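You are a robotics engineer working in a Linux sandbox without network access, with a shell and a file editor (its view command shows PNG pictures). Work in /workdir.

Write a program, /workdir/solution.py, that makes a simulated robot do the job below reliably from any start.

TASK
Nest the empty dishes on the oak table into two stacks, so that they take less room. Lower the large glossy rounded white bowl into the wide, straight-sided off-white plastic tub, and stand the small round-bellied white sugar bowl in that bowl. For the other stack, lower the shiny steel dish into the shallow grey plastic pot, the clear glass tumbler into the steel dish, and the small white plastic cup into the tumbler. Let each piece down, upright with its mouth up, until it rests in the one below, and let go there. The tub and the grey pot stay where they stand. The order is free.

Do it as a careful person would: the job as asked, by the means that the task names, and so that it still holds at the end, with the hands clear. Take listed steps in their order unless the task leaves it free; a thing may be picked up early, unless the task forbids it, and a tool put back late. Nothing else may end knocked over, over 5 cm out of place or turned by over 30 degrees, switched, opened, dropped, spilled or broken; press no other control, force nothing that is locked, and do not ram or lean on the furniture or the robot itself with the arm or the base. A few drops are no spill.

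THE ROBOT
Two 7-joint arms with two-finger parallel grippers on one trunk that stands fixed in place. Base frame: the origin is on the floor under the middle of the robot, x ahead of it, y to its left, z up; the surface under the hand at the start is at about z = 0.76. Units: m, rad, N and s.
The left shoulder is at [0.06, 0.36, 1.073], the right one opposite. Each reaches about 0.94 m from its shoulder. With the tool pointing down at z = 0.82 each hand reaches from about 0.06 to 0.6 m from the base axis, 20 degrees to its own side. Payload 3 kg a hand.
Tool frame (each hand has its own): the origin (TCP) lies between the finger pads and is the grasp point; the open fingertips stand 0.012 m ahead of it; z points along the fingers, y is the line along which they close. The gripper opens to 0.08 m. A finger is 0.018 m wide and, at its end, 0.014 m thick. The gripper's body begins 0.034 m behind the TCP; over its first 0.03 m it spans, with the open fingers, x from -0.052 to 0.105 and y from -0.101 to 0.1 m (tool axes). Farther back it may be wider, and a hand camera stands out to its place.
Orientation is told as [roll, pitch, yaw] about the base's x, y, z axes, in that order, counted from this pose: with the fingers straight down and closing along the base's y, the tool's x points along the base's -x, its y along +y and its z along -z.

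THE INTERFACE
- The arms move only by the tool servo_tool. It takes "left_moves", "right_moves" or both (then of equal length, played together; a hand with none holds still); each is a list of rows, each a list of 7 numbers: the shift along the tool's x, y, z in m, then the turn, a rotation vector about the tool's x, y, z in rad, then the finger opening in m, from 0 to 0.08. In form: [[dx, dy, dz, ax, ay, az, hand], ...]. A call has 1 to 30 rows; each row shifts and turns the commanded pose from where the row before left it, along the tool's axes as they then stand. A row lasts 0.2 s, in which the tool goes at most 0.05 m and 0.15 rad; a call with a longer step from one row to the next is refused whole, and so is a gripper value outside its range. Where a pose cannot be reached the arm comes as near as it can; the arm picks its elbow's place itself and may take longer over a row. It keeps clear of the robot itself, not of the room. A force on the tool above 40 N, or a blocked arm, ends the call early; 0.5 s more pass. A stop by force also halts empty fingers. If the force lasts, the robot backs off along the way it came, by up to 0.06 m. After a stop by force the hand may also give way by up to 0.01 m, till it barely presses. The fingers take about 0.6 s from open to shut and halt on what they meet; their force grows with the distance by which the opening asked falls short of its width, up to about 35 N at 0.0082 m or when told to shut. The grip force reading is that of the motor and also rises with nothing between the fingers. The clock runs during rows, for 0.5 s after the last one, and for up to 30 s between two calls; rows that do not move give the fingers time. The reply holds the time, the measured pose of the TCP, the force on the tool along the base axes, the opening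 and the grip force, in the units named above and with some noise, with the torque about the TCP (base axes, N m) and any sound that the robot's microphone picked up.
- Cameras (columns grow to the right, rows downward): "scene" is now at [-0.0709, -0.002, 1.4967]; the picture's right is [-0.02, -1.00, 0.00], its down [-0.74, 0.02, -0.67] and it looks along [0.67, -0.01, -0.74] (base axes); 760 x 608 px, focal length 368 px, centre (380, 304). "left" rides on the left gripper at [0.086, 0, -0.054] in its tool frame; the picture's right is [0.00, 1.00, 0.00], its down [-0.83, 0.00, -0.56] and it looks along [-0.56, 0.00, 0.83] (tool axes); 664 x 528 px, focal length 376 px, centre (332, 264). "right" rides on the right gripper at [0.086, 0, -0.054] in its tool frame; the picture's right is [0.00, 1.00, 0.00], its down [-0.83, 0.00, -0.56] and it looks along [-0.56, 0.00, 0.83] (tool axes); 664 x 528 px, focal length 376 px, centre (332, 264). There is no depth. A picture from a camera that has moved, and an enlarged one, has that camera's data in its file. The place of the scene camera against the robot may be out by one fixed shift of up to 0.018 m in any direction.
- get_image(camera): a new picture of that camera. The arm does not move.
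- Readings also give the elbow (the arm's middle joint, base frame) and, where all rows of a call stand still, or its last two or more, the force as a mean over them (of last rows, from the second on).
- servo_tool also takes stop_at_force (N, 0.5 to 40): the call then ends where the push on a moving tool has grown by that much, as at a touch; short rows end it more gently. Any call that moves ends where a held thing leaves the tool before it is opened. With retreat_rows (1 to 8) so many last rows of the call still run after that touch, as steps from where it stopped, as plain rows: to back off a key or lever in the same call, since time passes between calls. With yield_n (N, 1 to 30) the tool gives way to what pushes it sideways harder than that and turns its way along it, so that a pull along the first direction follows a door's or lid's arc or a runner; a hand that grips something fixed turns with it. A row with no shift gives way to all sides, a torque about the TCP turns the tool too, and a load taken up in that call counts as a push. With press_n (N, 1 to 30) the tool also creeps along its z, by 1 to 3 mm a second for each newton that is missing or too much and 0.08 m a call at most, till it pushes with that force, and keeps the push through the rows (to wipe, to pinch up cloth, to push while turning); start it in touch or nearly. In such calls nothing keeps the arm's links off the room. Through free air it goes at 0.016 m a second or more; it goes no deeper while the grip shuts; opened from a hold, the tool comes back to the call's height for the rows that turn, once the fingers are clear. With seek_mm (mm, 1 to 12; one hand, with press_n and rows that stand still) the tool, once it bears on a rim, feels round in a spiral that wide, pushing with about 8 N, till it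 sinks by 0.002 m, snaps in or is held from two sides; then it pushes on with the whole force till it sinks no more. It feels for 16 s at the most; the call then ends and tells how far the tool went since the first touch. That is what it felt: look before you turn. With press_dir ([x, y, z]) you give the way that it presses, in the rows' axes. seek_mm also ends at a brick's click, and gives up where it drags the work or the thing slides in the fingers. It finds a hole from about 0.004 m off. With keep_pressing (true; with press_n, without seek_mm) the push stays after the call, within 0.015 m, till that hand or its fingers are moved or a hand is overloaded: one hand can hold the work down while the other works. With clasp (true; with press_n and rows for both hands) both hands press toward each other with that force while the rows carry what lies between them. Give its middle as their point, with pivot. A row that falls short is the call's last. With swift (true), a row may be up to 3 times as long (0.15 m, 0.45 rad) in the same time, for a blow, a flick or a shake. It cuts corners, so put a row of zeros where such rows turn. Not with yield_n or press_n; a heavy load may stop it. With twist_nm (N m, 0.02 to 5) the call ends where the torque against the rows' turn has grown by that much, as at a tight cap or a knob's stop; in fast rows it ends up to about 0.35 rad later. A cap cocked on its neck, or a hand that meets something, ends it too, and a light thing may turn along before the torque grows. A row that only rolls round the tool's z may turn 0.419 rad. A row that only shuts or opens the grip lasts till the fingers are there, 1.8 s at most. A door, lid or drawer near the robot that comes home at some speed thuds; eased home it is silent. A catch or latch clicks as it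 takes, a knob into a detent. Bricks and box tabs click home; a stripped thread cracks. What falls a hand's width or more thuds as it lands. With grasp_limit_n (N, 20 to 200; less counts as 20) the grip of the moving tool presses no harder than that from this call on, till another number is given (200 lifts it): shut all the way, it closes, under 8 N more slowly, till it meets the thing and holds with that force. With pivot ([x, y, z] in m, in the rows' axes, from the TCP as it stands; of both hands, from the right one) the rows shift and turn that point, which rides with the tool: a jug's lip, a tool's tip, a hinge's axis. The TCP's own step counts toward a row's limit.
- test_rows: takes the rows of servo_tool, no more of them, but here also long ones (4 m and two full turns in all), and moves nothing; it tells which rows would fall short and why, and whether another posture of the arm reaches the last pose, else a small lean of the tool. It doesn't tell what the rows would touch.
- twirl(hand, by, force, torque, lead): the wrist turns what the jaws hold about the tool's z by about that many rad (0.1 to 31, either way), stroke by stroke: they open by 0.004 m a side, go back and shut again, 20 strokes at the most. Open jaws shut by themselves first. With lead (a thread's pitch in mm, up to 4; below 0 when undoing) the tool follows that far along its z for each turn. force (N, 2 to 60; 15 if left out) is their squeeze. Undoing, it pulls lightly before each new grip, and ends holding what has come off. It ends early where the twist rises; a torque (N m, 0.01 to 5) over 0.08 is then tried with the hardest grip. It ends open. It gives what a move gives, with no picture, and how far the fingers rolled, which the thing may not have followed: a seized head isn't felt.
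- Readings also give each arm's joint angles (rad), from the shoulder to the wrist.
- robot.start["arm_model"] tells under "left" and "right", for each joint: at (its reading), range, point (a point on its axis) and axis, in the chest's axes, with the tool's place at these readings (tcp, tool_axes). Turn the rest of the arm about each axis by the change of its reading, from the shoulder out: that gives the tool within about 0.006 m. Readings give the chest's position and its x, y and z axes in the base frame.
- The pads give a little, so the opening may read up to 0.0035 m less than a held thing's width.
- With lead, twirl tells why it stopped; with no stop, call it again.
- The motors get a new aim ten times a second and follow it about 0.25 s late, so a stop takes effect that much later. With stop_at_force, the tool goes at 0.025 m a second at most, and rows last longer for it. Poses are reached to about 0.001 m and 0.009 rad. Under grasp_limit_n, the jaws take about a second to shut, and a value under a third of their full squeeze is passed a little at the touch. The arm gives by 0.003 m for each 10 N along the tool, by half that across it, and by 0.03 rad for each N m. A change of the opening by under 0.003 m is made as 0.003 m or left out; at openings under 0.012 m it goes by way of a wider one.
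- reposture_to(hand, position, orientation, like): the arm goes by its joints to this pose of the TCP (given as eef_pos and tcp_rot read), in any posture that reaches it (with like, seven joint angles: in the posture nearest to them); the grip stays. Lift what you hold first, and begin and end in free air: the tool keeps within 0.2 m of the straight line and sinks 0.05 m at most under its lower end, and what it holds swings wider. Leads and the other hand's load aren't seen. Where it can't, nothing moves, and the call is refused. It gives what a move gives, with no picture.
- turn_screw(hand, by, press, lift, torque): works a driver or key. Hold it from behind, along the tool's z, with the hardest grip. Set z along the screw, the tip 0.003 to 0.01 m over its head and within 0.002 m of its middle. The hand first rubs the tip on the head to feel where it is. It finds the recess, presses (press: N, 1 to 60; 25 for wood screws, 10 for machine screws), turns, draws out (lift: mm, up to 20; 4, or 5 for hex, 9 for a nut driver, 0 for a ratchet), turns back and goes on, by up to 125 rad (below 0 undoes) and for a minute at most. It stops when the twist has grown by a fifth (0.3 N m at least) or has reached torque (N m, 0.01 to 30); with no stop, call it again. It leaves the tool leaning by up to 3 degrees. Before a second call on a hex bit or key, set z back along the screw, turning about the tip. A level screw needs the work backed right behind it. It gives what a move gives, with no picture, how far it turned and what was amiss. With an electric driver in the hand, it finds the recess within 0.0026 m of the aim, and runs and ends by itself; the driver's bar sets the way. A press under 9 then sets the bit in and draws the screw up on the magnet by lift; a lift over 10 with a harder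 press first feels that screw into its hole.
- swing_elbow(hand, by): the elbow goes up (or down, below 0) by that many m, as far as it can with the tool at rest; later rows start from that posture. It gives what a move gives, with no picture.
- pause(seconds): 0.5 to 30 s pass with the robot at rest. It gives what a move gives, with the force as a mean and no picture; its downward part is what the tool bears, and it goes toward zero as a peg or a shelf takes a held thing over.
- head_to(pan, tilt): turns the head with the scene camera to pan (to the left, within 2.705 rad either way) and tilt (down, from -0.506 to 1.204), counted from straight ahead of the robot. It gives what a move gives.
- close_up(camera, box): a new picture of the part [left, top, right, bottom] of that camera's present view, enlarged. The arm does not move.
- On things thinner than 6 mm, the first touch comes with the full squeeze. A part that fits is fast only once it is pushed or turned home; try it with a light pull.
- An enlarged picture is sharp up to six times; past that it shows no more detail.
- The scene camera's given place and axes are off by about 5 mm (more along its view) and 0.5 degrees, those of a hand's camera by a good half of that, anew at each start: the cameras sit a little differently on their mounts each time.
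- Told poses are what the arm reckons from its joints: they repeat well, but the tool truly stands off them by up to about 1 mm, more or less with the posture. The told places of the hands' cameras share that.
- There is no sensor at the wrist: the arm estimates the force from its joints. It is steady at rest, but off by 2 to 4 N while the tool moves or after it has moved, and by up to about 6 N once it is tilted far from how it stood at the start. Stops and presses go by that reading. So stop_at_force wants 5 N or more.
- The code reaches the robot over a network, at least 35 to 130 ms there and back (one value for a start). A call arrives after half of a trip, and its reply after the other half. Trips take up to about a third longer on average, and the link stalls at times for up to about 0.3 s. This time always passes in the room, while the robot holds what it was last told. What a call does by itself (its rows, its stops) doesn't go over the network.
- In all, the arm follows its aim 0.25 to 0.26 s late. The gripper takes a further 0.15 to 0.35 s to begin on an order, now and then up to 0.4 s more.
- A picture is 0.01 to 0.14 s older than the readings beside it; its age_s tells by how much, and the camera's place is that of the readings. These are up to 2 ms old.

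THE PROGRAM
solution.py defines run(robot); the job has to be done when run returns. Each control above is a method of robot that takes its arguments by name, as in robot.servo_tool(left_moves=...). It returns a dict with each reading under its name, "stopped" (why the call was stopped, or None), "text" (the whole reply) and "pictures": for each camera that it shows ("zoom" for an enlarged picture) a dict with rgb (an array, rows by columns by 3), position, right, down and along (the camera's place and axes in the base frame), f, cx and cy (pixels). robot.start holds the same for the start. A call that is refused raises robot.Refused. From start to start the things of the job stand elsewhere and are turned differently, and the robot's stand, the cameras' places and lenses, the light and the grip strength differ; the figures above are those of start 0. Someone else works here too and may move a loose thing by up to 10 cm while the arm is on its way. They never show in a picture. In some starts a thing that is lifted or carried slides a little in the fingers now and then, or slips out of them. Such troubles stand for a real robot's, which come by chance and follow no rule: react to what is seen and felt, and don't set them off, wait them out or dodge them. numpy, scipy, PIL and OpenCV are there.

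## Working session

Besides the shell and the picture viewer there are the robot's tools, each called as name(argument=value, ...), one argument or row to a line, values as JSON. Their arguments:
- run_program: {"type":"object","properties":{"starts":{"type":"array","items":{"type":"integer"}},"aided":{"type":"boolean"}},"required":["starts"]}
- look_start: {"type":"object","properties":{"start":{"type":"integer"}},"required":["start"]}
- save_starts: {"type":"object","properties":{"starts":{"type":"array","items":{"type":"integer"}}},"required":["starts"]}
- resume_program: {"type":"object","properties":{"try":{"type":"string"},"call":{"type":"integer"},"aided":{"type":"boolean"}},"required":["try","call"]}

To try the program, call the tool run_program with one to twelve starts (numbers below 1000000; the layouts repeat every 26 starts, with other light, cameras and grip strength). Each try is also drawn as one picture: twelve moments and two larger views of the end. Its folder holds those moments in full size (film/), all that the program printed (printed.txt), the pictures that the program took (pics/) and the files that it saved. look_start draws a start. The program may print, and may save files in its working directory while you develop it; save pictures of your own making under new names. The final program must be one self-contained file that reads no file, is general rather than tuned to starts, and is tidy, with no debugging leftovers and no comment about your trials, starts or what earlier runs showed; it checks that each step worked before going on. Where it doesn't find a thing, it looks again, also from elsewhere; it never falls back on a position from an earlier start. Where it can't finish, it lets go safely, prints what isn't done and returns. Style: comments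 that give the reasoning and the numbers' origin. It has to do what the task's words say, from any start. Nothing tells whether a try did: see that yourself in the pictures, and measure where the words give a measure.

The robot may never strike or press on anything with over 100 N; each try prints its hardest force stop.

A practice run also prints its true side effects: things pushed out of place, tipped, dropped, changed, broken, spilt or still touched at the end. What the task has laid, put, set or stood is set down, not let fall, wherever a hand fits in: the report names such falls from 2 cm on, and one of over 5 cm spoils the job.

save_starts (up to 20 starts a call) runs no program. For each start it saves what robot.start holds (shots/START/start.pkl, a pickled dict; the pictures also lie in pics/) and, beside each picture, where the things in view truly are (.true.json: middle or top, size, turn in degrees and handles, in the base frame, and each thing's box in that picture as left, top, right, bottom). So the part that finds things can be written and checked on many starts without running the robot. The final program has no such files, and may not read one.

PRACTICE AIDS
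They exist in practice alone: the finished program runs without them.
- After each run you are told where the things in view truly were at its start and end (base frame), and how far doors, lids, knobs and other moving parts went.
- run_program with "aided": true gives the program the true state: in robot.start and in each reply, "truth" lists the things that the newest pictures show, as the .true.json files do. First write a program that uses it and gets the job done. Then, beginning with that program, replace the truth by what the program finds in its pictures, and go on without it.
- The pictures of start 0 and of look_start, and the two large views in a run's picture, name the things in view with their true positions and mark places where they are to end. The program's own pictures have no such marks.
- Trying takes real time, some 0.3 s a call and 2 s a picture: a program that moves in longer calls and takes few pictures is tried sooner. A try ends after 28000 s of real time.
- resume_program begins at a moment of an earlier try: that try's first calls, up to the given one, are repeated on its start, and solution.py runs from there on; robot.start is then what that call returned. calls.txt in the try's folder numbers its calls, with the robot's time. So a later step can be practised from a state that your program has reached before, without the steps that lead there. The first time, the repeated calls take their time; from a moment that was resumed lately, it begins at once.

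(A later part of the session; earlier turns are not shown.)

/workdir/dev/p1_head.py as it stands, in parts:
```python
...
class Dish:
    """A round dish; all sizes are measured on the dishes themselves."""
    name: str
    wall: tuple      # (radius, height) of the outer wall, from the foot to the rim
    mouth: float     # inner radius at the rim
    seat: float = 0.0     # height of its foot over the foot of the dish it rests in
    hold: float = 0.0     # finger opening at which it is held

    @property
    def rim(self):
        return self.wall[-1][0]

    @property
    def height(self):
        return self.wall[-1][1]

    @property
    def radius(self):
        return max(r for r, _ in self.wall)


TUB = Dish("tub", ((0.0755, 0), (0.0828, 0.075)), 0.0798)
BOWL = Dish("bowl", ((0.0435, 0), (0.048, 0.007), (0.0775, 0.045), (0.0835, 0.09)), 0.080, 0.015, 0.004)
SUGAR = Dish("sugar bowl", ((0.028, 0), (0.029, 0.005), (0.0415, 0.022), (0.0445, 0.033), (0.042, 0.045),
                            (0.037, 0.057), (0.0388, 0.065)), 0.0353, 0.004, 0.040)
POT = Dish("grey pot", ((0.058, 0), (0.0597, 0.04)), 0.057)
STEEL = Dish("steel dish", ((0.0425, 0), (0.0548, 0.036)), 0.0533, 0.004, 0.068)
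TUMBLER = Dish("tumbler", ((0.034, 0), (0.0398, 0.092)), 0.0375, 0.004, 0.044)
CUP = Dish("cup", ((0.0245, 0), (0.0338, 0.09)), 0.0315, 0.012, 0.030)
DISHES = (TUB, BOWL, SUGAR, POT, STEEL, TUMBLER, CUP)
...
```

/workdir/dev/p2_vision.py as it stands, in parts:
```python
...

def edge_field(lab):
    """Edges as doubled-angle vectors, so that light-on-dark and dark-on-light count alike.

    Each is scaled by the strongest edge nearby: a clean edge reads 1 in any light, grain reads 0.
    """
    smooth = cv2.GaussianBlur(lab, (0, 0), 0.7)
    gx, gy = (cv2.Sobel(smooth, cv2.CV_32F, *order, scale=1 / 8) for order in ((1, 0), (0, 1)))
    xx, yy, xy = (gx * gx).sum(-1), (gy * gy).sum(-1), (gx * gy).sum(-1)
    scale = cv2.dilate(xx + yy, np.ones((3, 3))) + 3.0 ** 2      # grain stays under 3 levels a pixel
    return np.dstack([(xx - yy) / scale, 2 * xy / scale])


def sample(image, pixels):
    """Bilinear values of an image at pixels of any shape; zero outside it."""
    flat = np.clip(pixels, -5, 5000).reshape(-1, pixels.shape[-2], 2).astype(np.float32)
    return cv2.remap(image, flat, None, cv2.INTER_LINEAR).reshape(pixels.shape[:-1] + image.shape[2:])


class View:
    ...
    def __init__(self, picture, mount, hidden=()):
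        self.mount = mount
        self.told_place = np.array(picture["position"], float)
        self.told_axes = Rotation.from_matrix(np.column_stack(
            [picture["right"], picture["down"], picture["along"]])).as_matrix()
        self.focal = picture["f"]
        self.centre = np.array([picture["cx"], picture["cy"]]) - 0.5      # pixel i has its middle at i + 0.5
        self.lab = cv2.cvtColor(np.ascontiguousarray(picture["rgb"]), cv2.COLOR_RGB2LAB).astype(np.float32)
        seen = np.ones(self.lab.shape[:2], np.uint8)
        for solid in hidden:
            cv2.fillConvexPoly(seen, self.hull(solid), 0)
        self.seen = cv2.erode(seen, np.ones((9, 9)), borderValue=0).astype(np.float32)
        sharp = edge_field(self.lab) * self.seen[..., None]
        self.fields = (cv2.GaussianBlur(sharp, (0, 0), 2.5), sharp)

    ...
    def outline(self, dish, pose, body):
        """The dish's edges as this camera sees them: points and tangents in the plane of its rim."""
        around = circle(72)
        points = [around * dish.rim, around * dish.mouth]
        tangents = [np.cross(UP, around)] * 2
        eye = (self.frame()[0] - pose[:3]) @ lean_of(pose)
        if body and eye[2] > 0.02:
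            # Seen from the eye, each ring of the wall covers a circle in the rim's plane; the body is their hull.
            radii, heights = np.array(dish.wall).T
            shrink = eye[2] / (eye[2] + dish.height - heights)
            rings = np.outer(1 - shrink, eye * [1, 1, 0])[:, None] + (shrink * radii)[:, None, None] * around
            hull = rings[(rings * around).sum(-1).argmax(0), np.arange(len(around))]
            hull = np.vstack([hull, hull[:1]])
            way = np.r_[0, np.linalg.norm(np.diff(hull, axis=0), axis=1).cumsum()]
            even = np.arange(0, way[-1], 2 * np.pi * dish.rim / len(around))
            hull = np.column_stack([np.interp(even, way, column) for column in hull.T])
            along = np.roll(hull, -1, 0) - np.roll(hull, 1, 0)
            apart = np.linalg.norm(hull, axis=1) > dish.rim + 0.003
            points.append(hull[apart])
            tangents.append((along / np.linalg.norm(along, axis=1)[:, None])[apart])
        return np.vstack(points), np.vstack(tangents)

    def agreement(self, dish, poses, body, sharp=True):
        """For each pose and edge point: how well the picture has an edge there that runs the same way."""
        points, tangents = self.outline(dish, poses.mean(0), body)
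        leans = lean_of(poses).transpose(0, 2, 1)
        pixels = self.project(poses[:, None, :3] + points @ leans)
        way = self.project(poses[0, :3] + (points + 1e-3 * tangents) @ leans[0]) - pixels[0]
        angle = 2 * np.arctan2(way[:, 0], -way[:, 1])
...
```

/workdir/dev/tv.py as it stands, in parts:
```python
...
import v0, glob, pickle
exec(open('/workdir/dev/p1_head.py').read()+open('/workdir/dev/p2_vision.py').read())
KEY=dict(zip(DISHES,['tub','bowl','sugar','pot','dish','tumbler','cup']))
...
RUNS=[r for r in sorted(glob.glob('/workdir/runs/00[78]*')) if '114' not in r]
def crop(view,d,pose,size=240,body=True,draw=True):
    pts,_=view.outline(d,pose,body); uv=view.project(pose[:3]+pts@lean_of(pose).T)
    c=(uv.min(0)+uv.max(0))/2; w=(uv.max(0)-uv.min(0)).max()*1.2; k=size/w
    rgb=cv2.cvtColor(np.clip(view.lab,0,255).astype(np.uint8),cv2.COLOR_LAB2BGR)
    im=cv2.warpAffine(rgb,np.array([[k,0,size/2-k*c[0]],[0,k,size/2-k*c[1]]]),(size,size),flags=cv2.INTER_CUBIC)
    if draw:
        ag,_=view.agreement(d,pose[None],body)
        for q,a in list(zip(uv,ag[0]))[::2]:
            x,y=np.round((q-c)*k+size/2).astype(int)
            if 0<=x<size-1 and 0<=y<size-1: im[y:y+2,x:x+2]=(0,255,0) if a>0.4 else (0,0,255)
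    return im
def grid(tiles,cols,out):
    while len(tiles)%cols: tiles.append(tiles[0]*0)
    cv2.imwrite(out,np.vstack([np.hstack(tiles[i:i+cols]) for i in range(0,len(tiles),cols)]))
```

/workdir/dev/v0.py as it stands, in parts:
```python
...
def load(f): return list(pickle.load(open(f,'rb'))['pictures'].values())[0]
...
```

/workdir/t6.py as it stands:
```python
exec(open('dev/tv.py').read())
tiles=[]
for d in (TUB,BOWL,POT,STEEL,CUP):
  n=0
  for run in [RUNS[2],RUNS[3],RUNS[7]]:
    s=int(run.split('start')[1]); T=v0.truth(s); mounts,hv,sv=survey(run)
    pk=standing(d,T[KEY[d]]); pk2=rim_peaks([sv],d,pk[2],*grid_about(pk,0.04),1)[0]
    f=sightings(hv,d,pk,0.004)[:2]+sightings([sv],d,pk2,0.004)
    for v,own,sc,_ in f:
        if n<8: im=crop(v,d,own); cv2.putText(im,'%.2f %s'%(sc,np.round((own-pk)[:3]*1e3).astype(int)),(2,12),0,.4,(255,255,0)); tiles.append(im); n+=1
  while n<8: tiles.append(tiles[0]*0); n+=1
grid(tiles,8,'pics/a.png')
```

View /workdir/pics/a.png

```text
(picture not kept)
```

View /workdir/pics/b.png

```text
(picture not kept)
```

```bash
cd /workdir; cat > t7.py <<'E'
exec(open('dev/tv.py').read())
tiles=[]
for run,f in [(RUNS[0],'left1'),(RUNS[1],'zoom'),(RUNS[2],'left2'),(RUNS[3],'right2'),(RUNS[4],'zoom'),(RUNS[5],'left1'),(RUNS[6],'right0'),(RUNS[7],'zoom')]:
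    p=v0.load(f'{run}/{f}.pkl'); rgb=cv2.GaussianBlur(p['rgb'].astype(np.float32),(0,0),0.7)
    w=(rgb[...,0]-rgb[...,2])/(rgb[...,0]+rgb[...,2]+20)
    im=cv2.applyColorMap(np.clip((w+0.1)/0.6*255,0,255).astype(np.uint8),cv2.COLORMAP_TURBO)
    tiles+= [cv2.resize(p['rgb'][...,::-1],(480,384),interpolation=cv2.INTER_AREA),cv2.resize(im,(480,384),interpolation=cv2.INTER_AREA)]
grid(tiles,4,'pics/a.png')
E
python t7.py
```

```text
(no output)
```

View /workdir/pics/a.png

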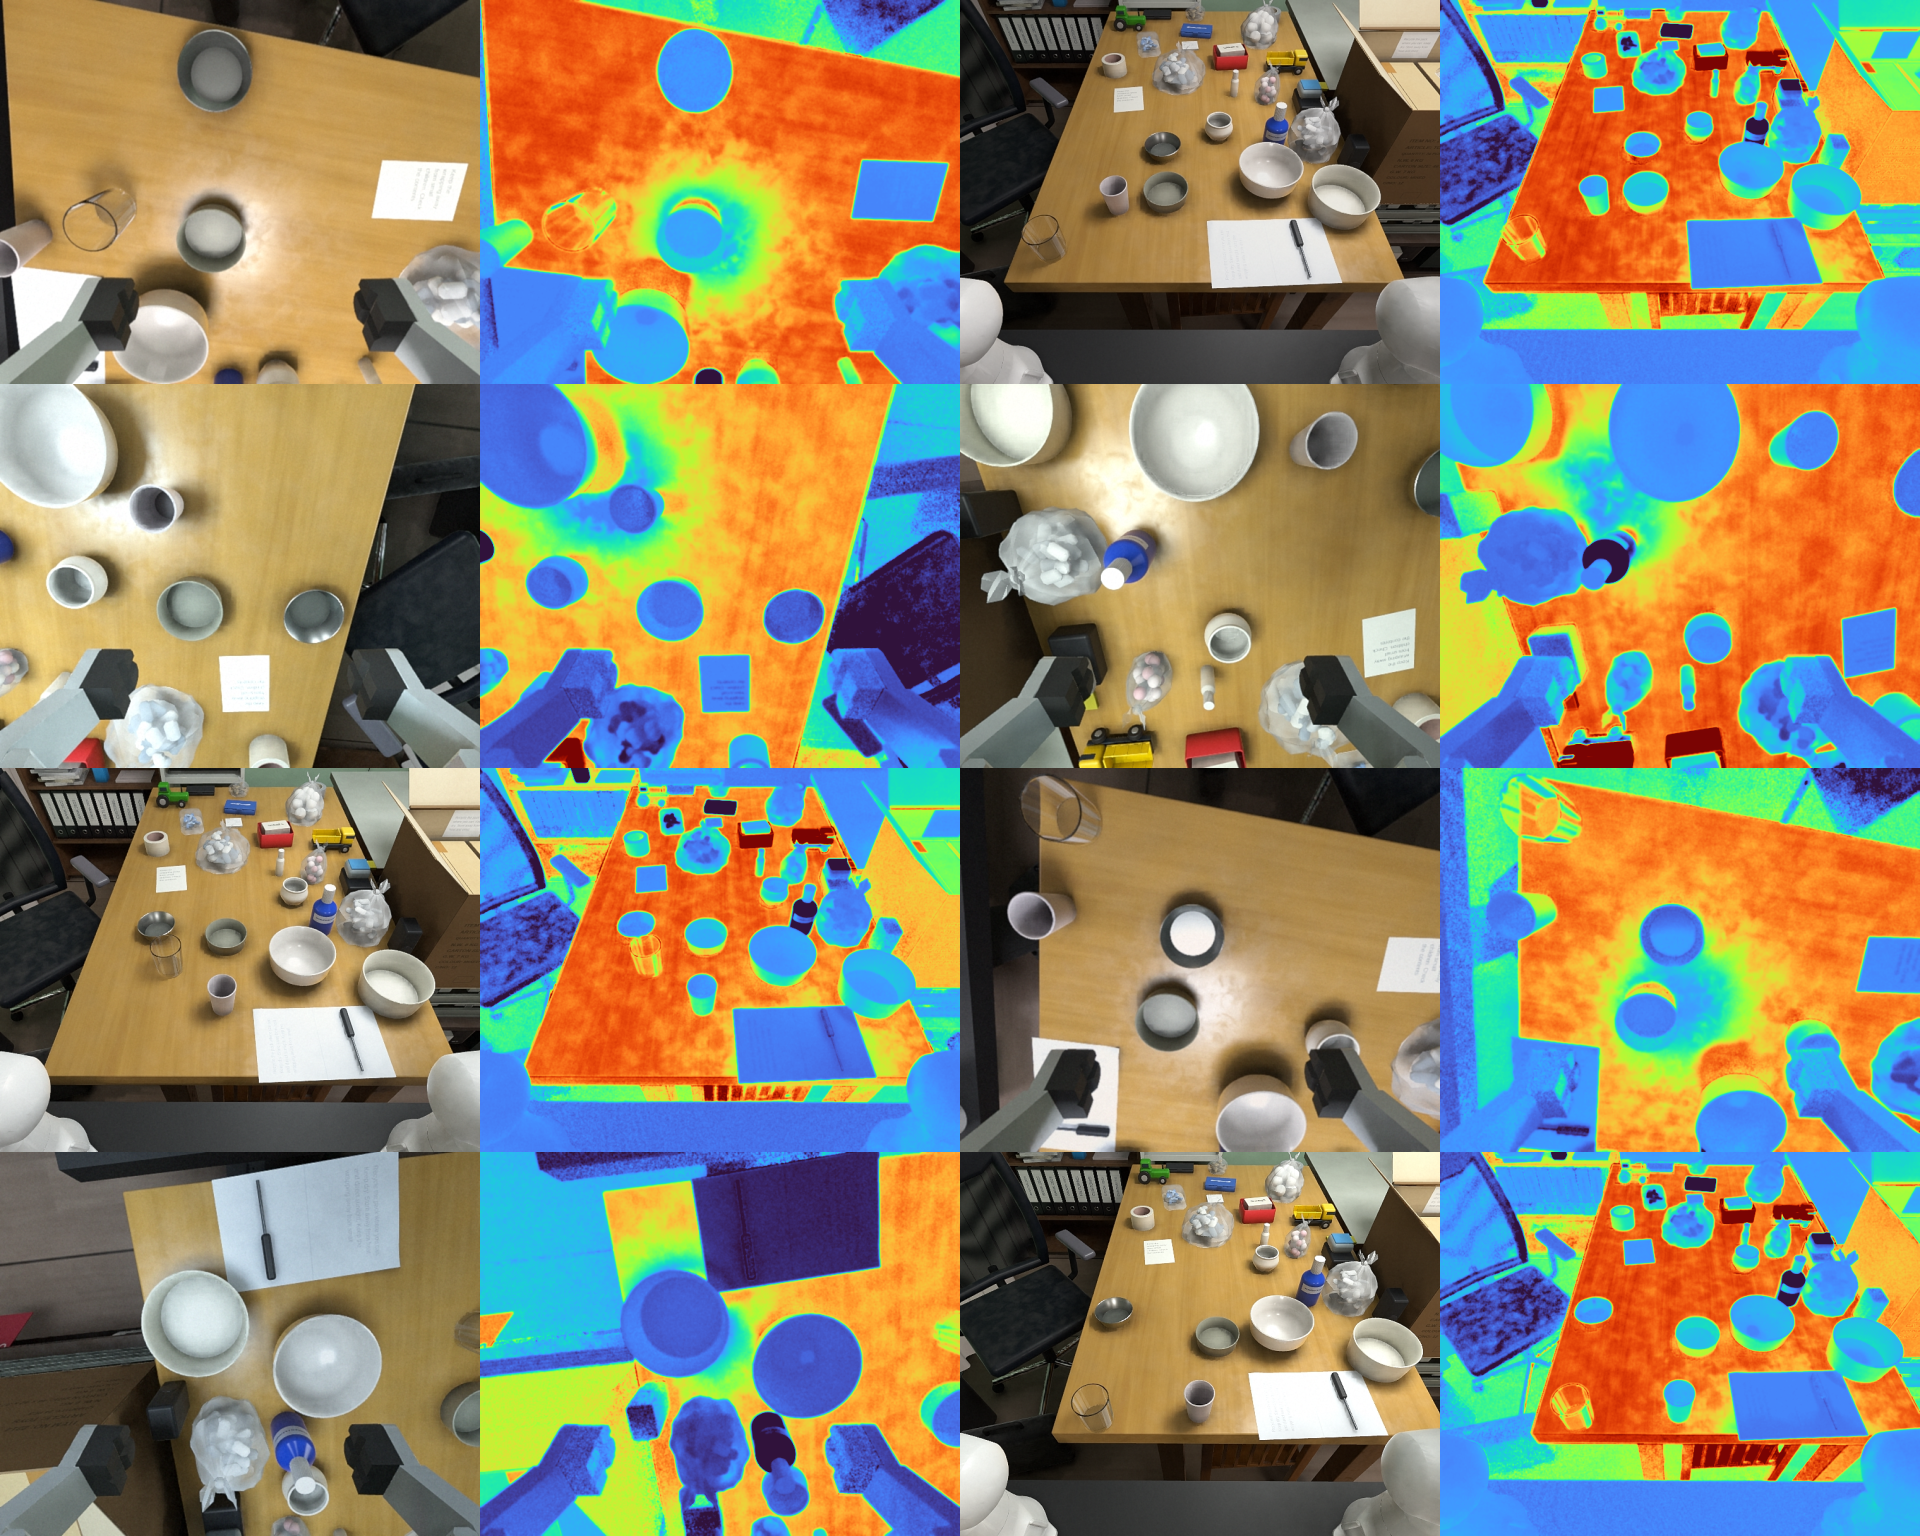

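```bash
cd /workdir; python - <<'E'
import re
p=open('dev/p1_head.py').read()
p=p.replace('''    seat: float = 0.0     # height''','''    floor: tuple     # (radius, height) of the crease round its floor, if it shows one
    seat: float = 0.0     # height''')
p=p.replace('0.075)), 0.0798)','0.075)), 0.0798, (0.0725, 0.003))').replace('0.080, 0.015, 0.004)','0.080, None, 0.015, 0.004)').replace('0.0353, 0.004, 0.040','0.0353, None, 0.004, 0.040').replace('0.04)), 0.057)','0.04)), 0.057, (0.055, 0.004))').replace('0.0533, 0.004, 0.068','0.0533, (0.041, 0.002), 0.004, 0.068').replace('0.0375, 0.004, 0.044','0.0375, None, 0.004, 0.044').replace('0.0315, 0.012, 0.030','0.0315, (0.023, 0.003), 0.012, 0.030')
open('dev/p1_head.py','w').write(p)
p=open('dev/p2_vision.py').read()
a=p.index('def edge_field'); b=p.index('def sample')
p=p[:a]+'''def tones(rgb):
    """Brightness and warmth, both in steps of about a grey level. Warmth tells oak from dishes, also in shadow."""
    red, green, blue = np.moveaxis(rgb.astype(np.float32), -1, 0)
    return np.dstack([80 * np.log((red + green + blue) / 3 + 30), 150 * (red - blue) / (red + blue + 40)])


def edge_field(image):
    """Edges as doubled-angle vectors, so that light-on-dark and dark-on-light count alike.

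    Each is scaled by the strongest edge nearby, so a crisp edge reads near 1 in any light. Grain (under
    2 levels a pixel) reads near 0, and so does a shadow's edge, which is as steep blurred as it is sharp.
    """
    def slopes(blur):
        smooth = cv2.GaussianBlur(image, (0, 0), blur)
        gx, gy = (cv2.Sobel(smooth, cv2.CV_32F, *order, scale=1 / 8) for order in ((1, 0), (0, 1)))
        return (gx * gx).sum(-1), (gy * gy).sum(-1), (gx * gy).sum(-1)

    xx, yy, xy = slopes(0.7)
    scale = cv2.dilate(xx + yy, np.ones((3, 3))) + 3 * sum(slopes(4)[:2]) + 2.0 ** 2
    return np.dstack([(xx - yy) / scale, 2 * xy / scale])


'''+p[b:]
p=p.replace('''self.lab = cv2.cvtColor(np.ascontiguousarray(picture["rgb"]), cv2.COLOR_RGB2LAB).astype(np.float32)''','''self.rgb = picture["rgb"]
        self.lab = tones(picture["rgb"])''')
p=p.replace('''            tangents.append((along / np.linalg.norm(along, axis=1)[:, None])[apart])
''','''            tangents.append((along / np.linalg.norm(along, axis=1)[:, None])[apart])
            if dish.floor:
                shrink = eye[2] / (eye[2] + dish.height - dish.floor[1])
                crease = (1 - shrink) * eye * [1, 1, 0] + shrink * dish.floor[0] * around
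                in_sight = np.linalg.norm(crease, axis=1) < dish.mouth - 0.003
                points.append(crease[in_sight])
                tangents.append(tangents[0][in_sight])
        self.parts = np.concatenate([np.full(len(q), i) for i, q in enumerate(points)])
''')
open('dev/p2_vision.py','w').write(p)
p=open('dev/tv.py').read()
p=p.replace("rgb=cv2.cvtColor(np.clip(view.lab,0,255).astype(np.uint8),cv2.COLOR_LAB2BGR)","rgb=view.rgb[...,::-1].copy()")
open('dev/tv.py','w').write(p)
E
python t5.py; python t6.py
```

```text
104 tub:[tub 0.37/2, bow 0.12/4, bow 0.15/4] bow:[bow 0.34/4, tub 0.29/2, - 0.05/2] sug:[sug 0.51/4, tum 0.27/2, - 0.08/2] pot:[pot 0.33/6, dis 0.25/2, tub 0.07/2] dis:[dis 0.41/3, pot 0.16/6, pot 0.19/6] tum:[tum 0.52/2, cup 0.17/1, - 0.18/3] cup:[- 0.26/3, cup 0.25/1, tum 0.19/2]
    err [1.9 2.7 0.5 2.  1.4 0.8 1.5] [1.9 2.6 0.8 2.1 1.3 1.  1.4] t 5.6 1.0 {'scene': [-3, -11, -7, -20, 0, -25], 'left': [-4, -1, 4, 1, 6, -7], 'right': [0, -4, -6, -5, 3, -4]}
111 tub:[tub 0.36/1, bow 0.29/4, - 0.09/2] bow:[bow 0.41/4, tub 0.00/1, - 0.00/2] sug:[sug 0.58/5, cup 0.27/3, tum 0.24/2] pot:[pot 0.35/6, dis 0.22/5, sug 0.13/5] dis:[dis 0.51/5, pot 0.23/6, sug 0.21/5] tum:[tum 0.49/2, cup 0.07/3, - 0.18/5] cup:[cup 0.44/3, - 0.25/3, tum 0.19/2]
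    err [1.9 0.4 1.8 1.3 1.3 1.7 1.4] [1.7 0.5 1.8 1.1 1.3 1.3 1.6] t 5.5 1.1 {'scene': [4, 4, 10, -4, 3, 1], 'left': [2, 3, -2, -1, 0, -1], 'right': [1, 0, -10, 5, -1, -8]}
112 tub:[tub 0.30/1, bow 0.15/6, - 0.13/1] bow:[bow 0.37/6, - 0.22/1, - 0.15/1] sug:[sug 0.51/5, - 0.23/3, tum 0.24/3] pot:[pot 0.34/5, dis 0.25/3, - 0.13/5] dis:[dis 0.40/3, pot 0.25/5, sug 0.21/5] tum:[tum 0.53/2, - 0.08/3, - 0.20/5] cup:[cup 0.36/4, - 0.26/3, tum 0.19/2]
    err [2.7 1.  1.  1.7 1.8 0.6 0.5] [2.2 0.9 1.  0.6 0.6 0.7 0.5] t 5.4 1.0 {'scene': [1, 4, 11, -7, -5, -5], 'left': [2, 6, 0, 11, -8, -1], 'right': [-3, 1, 0, 1, -4, 3]}
121 tub:[tub 0.37/1, bow 0.12/5, - 0.09/2] bow:[bow 0.41/5, tub 0.25/1, - 0.00/2] sug:[sug 0.56/3, - 0.13/1, cup 0.10/6] pot:[pot 0.34/2, dis 0.22/4, sug 0.19/3] dis:[dis 0.47/4, pot 0.12/2, sug 0.18/4] tum:[tum 0.45/3, - 0.23/3, - 0.11/1] cup:[cup 0.44/6, - 0.25/3, - 0.29/3]
    err [1.6 1.1 1.5 1.6 1.7 1.6 1.6] [0.7 1.  1.5 1.9 1.9 1.8 1.7] t 5.3 0.9 {'scene': [1, -12, 0, -24, 0, -8], 'left': [2, 3, -2, 8, 1, -4], 'right': [1, -1, 1, -5, 3, 3]}
124 tub:[tub 0.34/1, bow 0.26/4, - 0.08/2] bow:[bow 0.39/4, tub 0.24/1, - 0.00/1] sug:[sug 0.56/5, - 0.15/3, - 0.16/2] pot:[pot 0.36/6, dis 0.12/4, - 0.15/6] dis:[pot 0.26/6, dis 0.49/4, sug 0.20/5] tum:[tum 0.55/4, - 0.13/1, - 0.20/5] cup:[cup 0.37/3, - 0.27/3, tum 0.21/4]
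    err [2.1 0.7 1.4 0.5 0.8 0.9 0.5] [1.5 0.7 0.7 1.2 0.5 0.8 0.3] t 5.5 1.0 {'scene': [-3, 0, 9, 1, -6, 2], 'left': [0, 1, 7, -3, -2, 1], 'right': [-1, -2, -6, -1, 6, 3]}
125 tub:[tub 0.32/1, - 0.00/1, bow 0.10/5] bow:[bow 0.39/5, - 0.23/1, - 0.16/1] sug:[sug 0.46/2, cup 0.00/2, - 0.22/3] pot:[pot 0.34/6, dis 0.25/6, - 0.28/6] dis:[dis 0.46/6, pot 0.20/6, - 0.24/6] tum:[tum 0.43/2, - 0.29/2, cup 0.09/2] cup:[cup 0.39/2, - 0.26/3, sug 0.27/2]
    err [2.6 1.7 1.1 2.8 0.6 0.4 0.8] [2.8 1.5 0.6 3.  0.8 0.3 0.8] t 5.3 1.0 {'scene': [7, 6, 7, -7, 1, 0], 'left': [-1, -3, -1, 4, 1, 5], 'right': [-6, 0, 1, -1, 2, 2]}
126 tub:[tub 0.39/2, bow 0.13/5, - 0.16/5] bow:[bow 0.39/5, tub 0.35/2, - 0.08/2] sug:[sug 0.53/5, cup 0.25/2, - 0.21/3] pot:[pot 0.38/5, dis 0.24/3, - 0.26/5] dis:[dis 0.43/3, pot 0.22/5, sug 0.20/5] tum:[tum 0.53/4, - 0.17/2, cup 0.18/2] cup:[cup 0.36/2, - 0.25/6, tum 0.21/4]
    err [0.4 0.6 0.3 0.3 0.7 0.  0.5] [0.5 0.5 0.2 0.5 0.8 0.1 0.5] t 5.5 1.0 {'scene': [4, 6, 5, 1, -2, 3], 'left': [1, 1, -2, 5, -3, 4], 'right': [0, 1, 2, -2, 0, 4]}
128 tub:[tub 0.35/1, bow 0.26/4, - 0.00/1] bow:[bow 0.40/4, - 0.25/1, - 0.12/1] sug:[sug 0.55/3, - 0.20/3, - 0.12/1] pot:[pot 0.39/6, tub 0.16/1, dis 0.24/4] dis:[dis 0.45/4, pot 0.22/6, sug 0.21/4] tum:[tum 0.46/2, - 0.28/2, - 0.11/1] cup:[cup 0.42/4, - 0.26/3, - 0.30/2]
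    err [2.1 0.9 1.2 0.6 1.2 2.8 1.2] [2.2 1.  1.2 0.4 1.1 2.4 1.3] t 5.2 0.9 {'scene': [-1, 8, 9, 0, -2, -7], 'left': [0, -2, 0, -8, 3, -3], 'right': [1, 3, -3, -2, 2, -3]}
```

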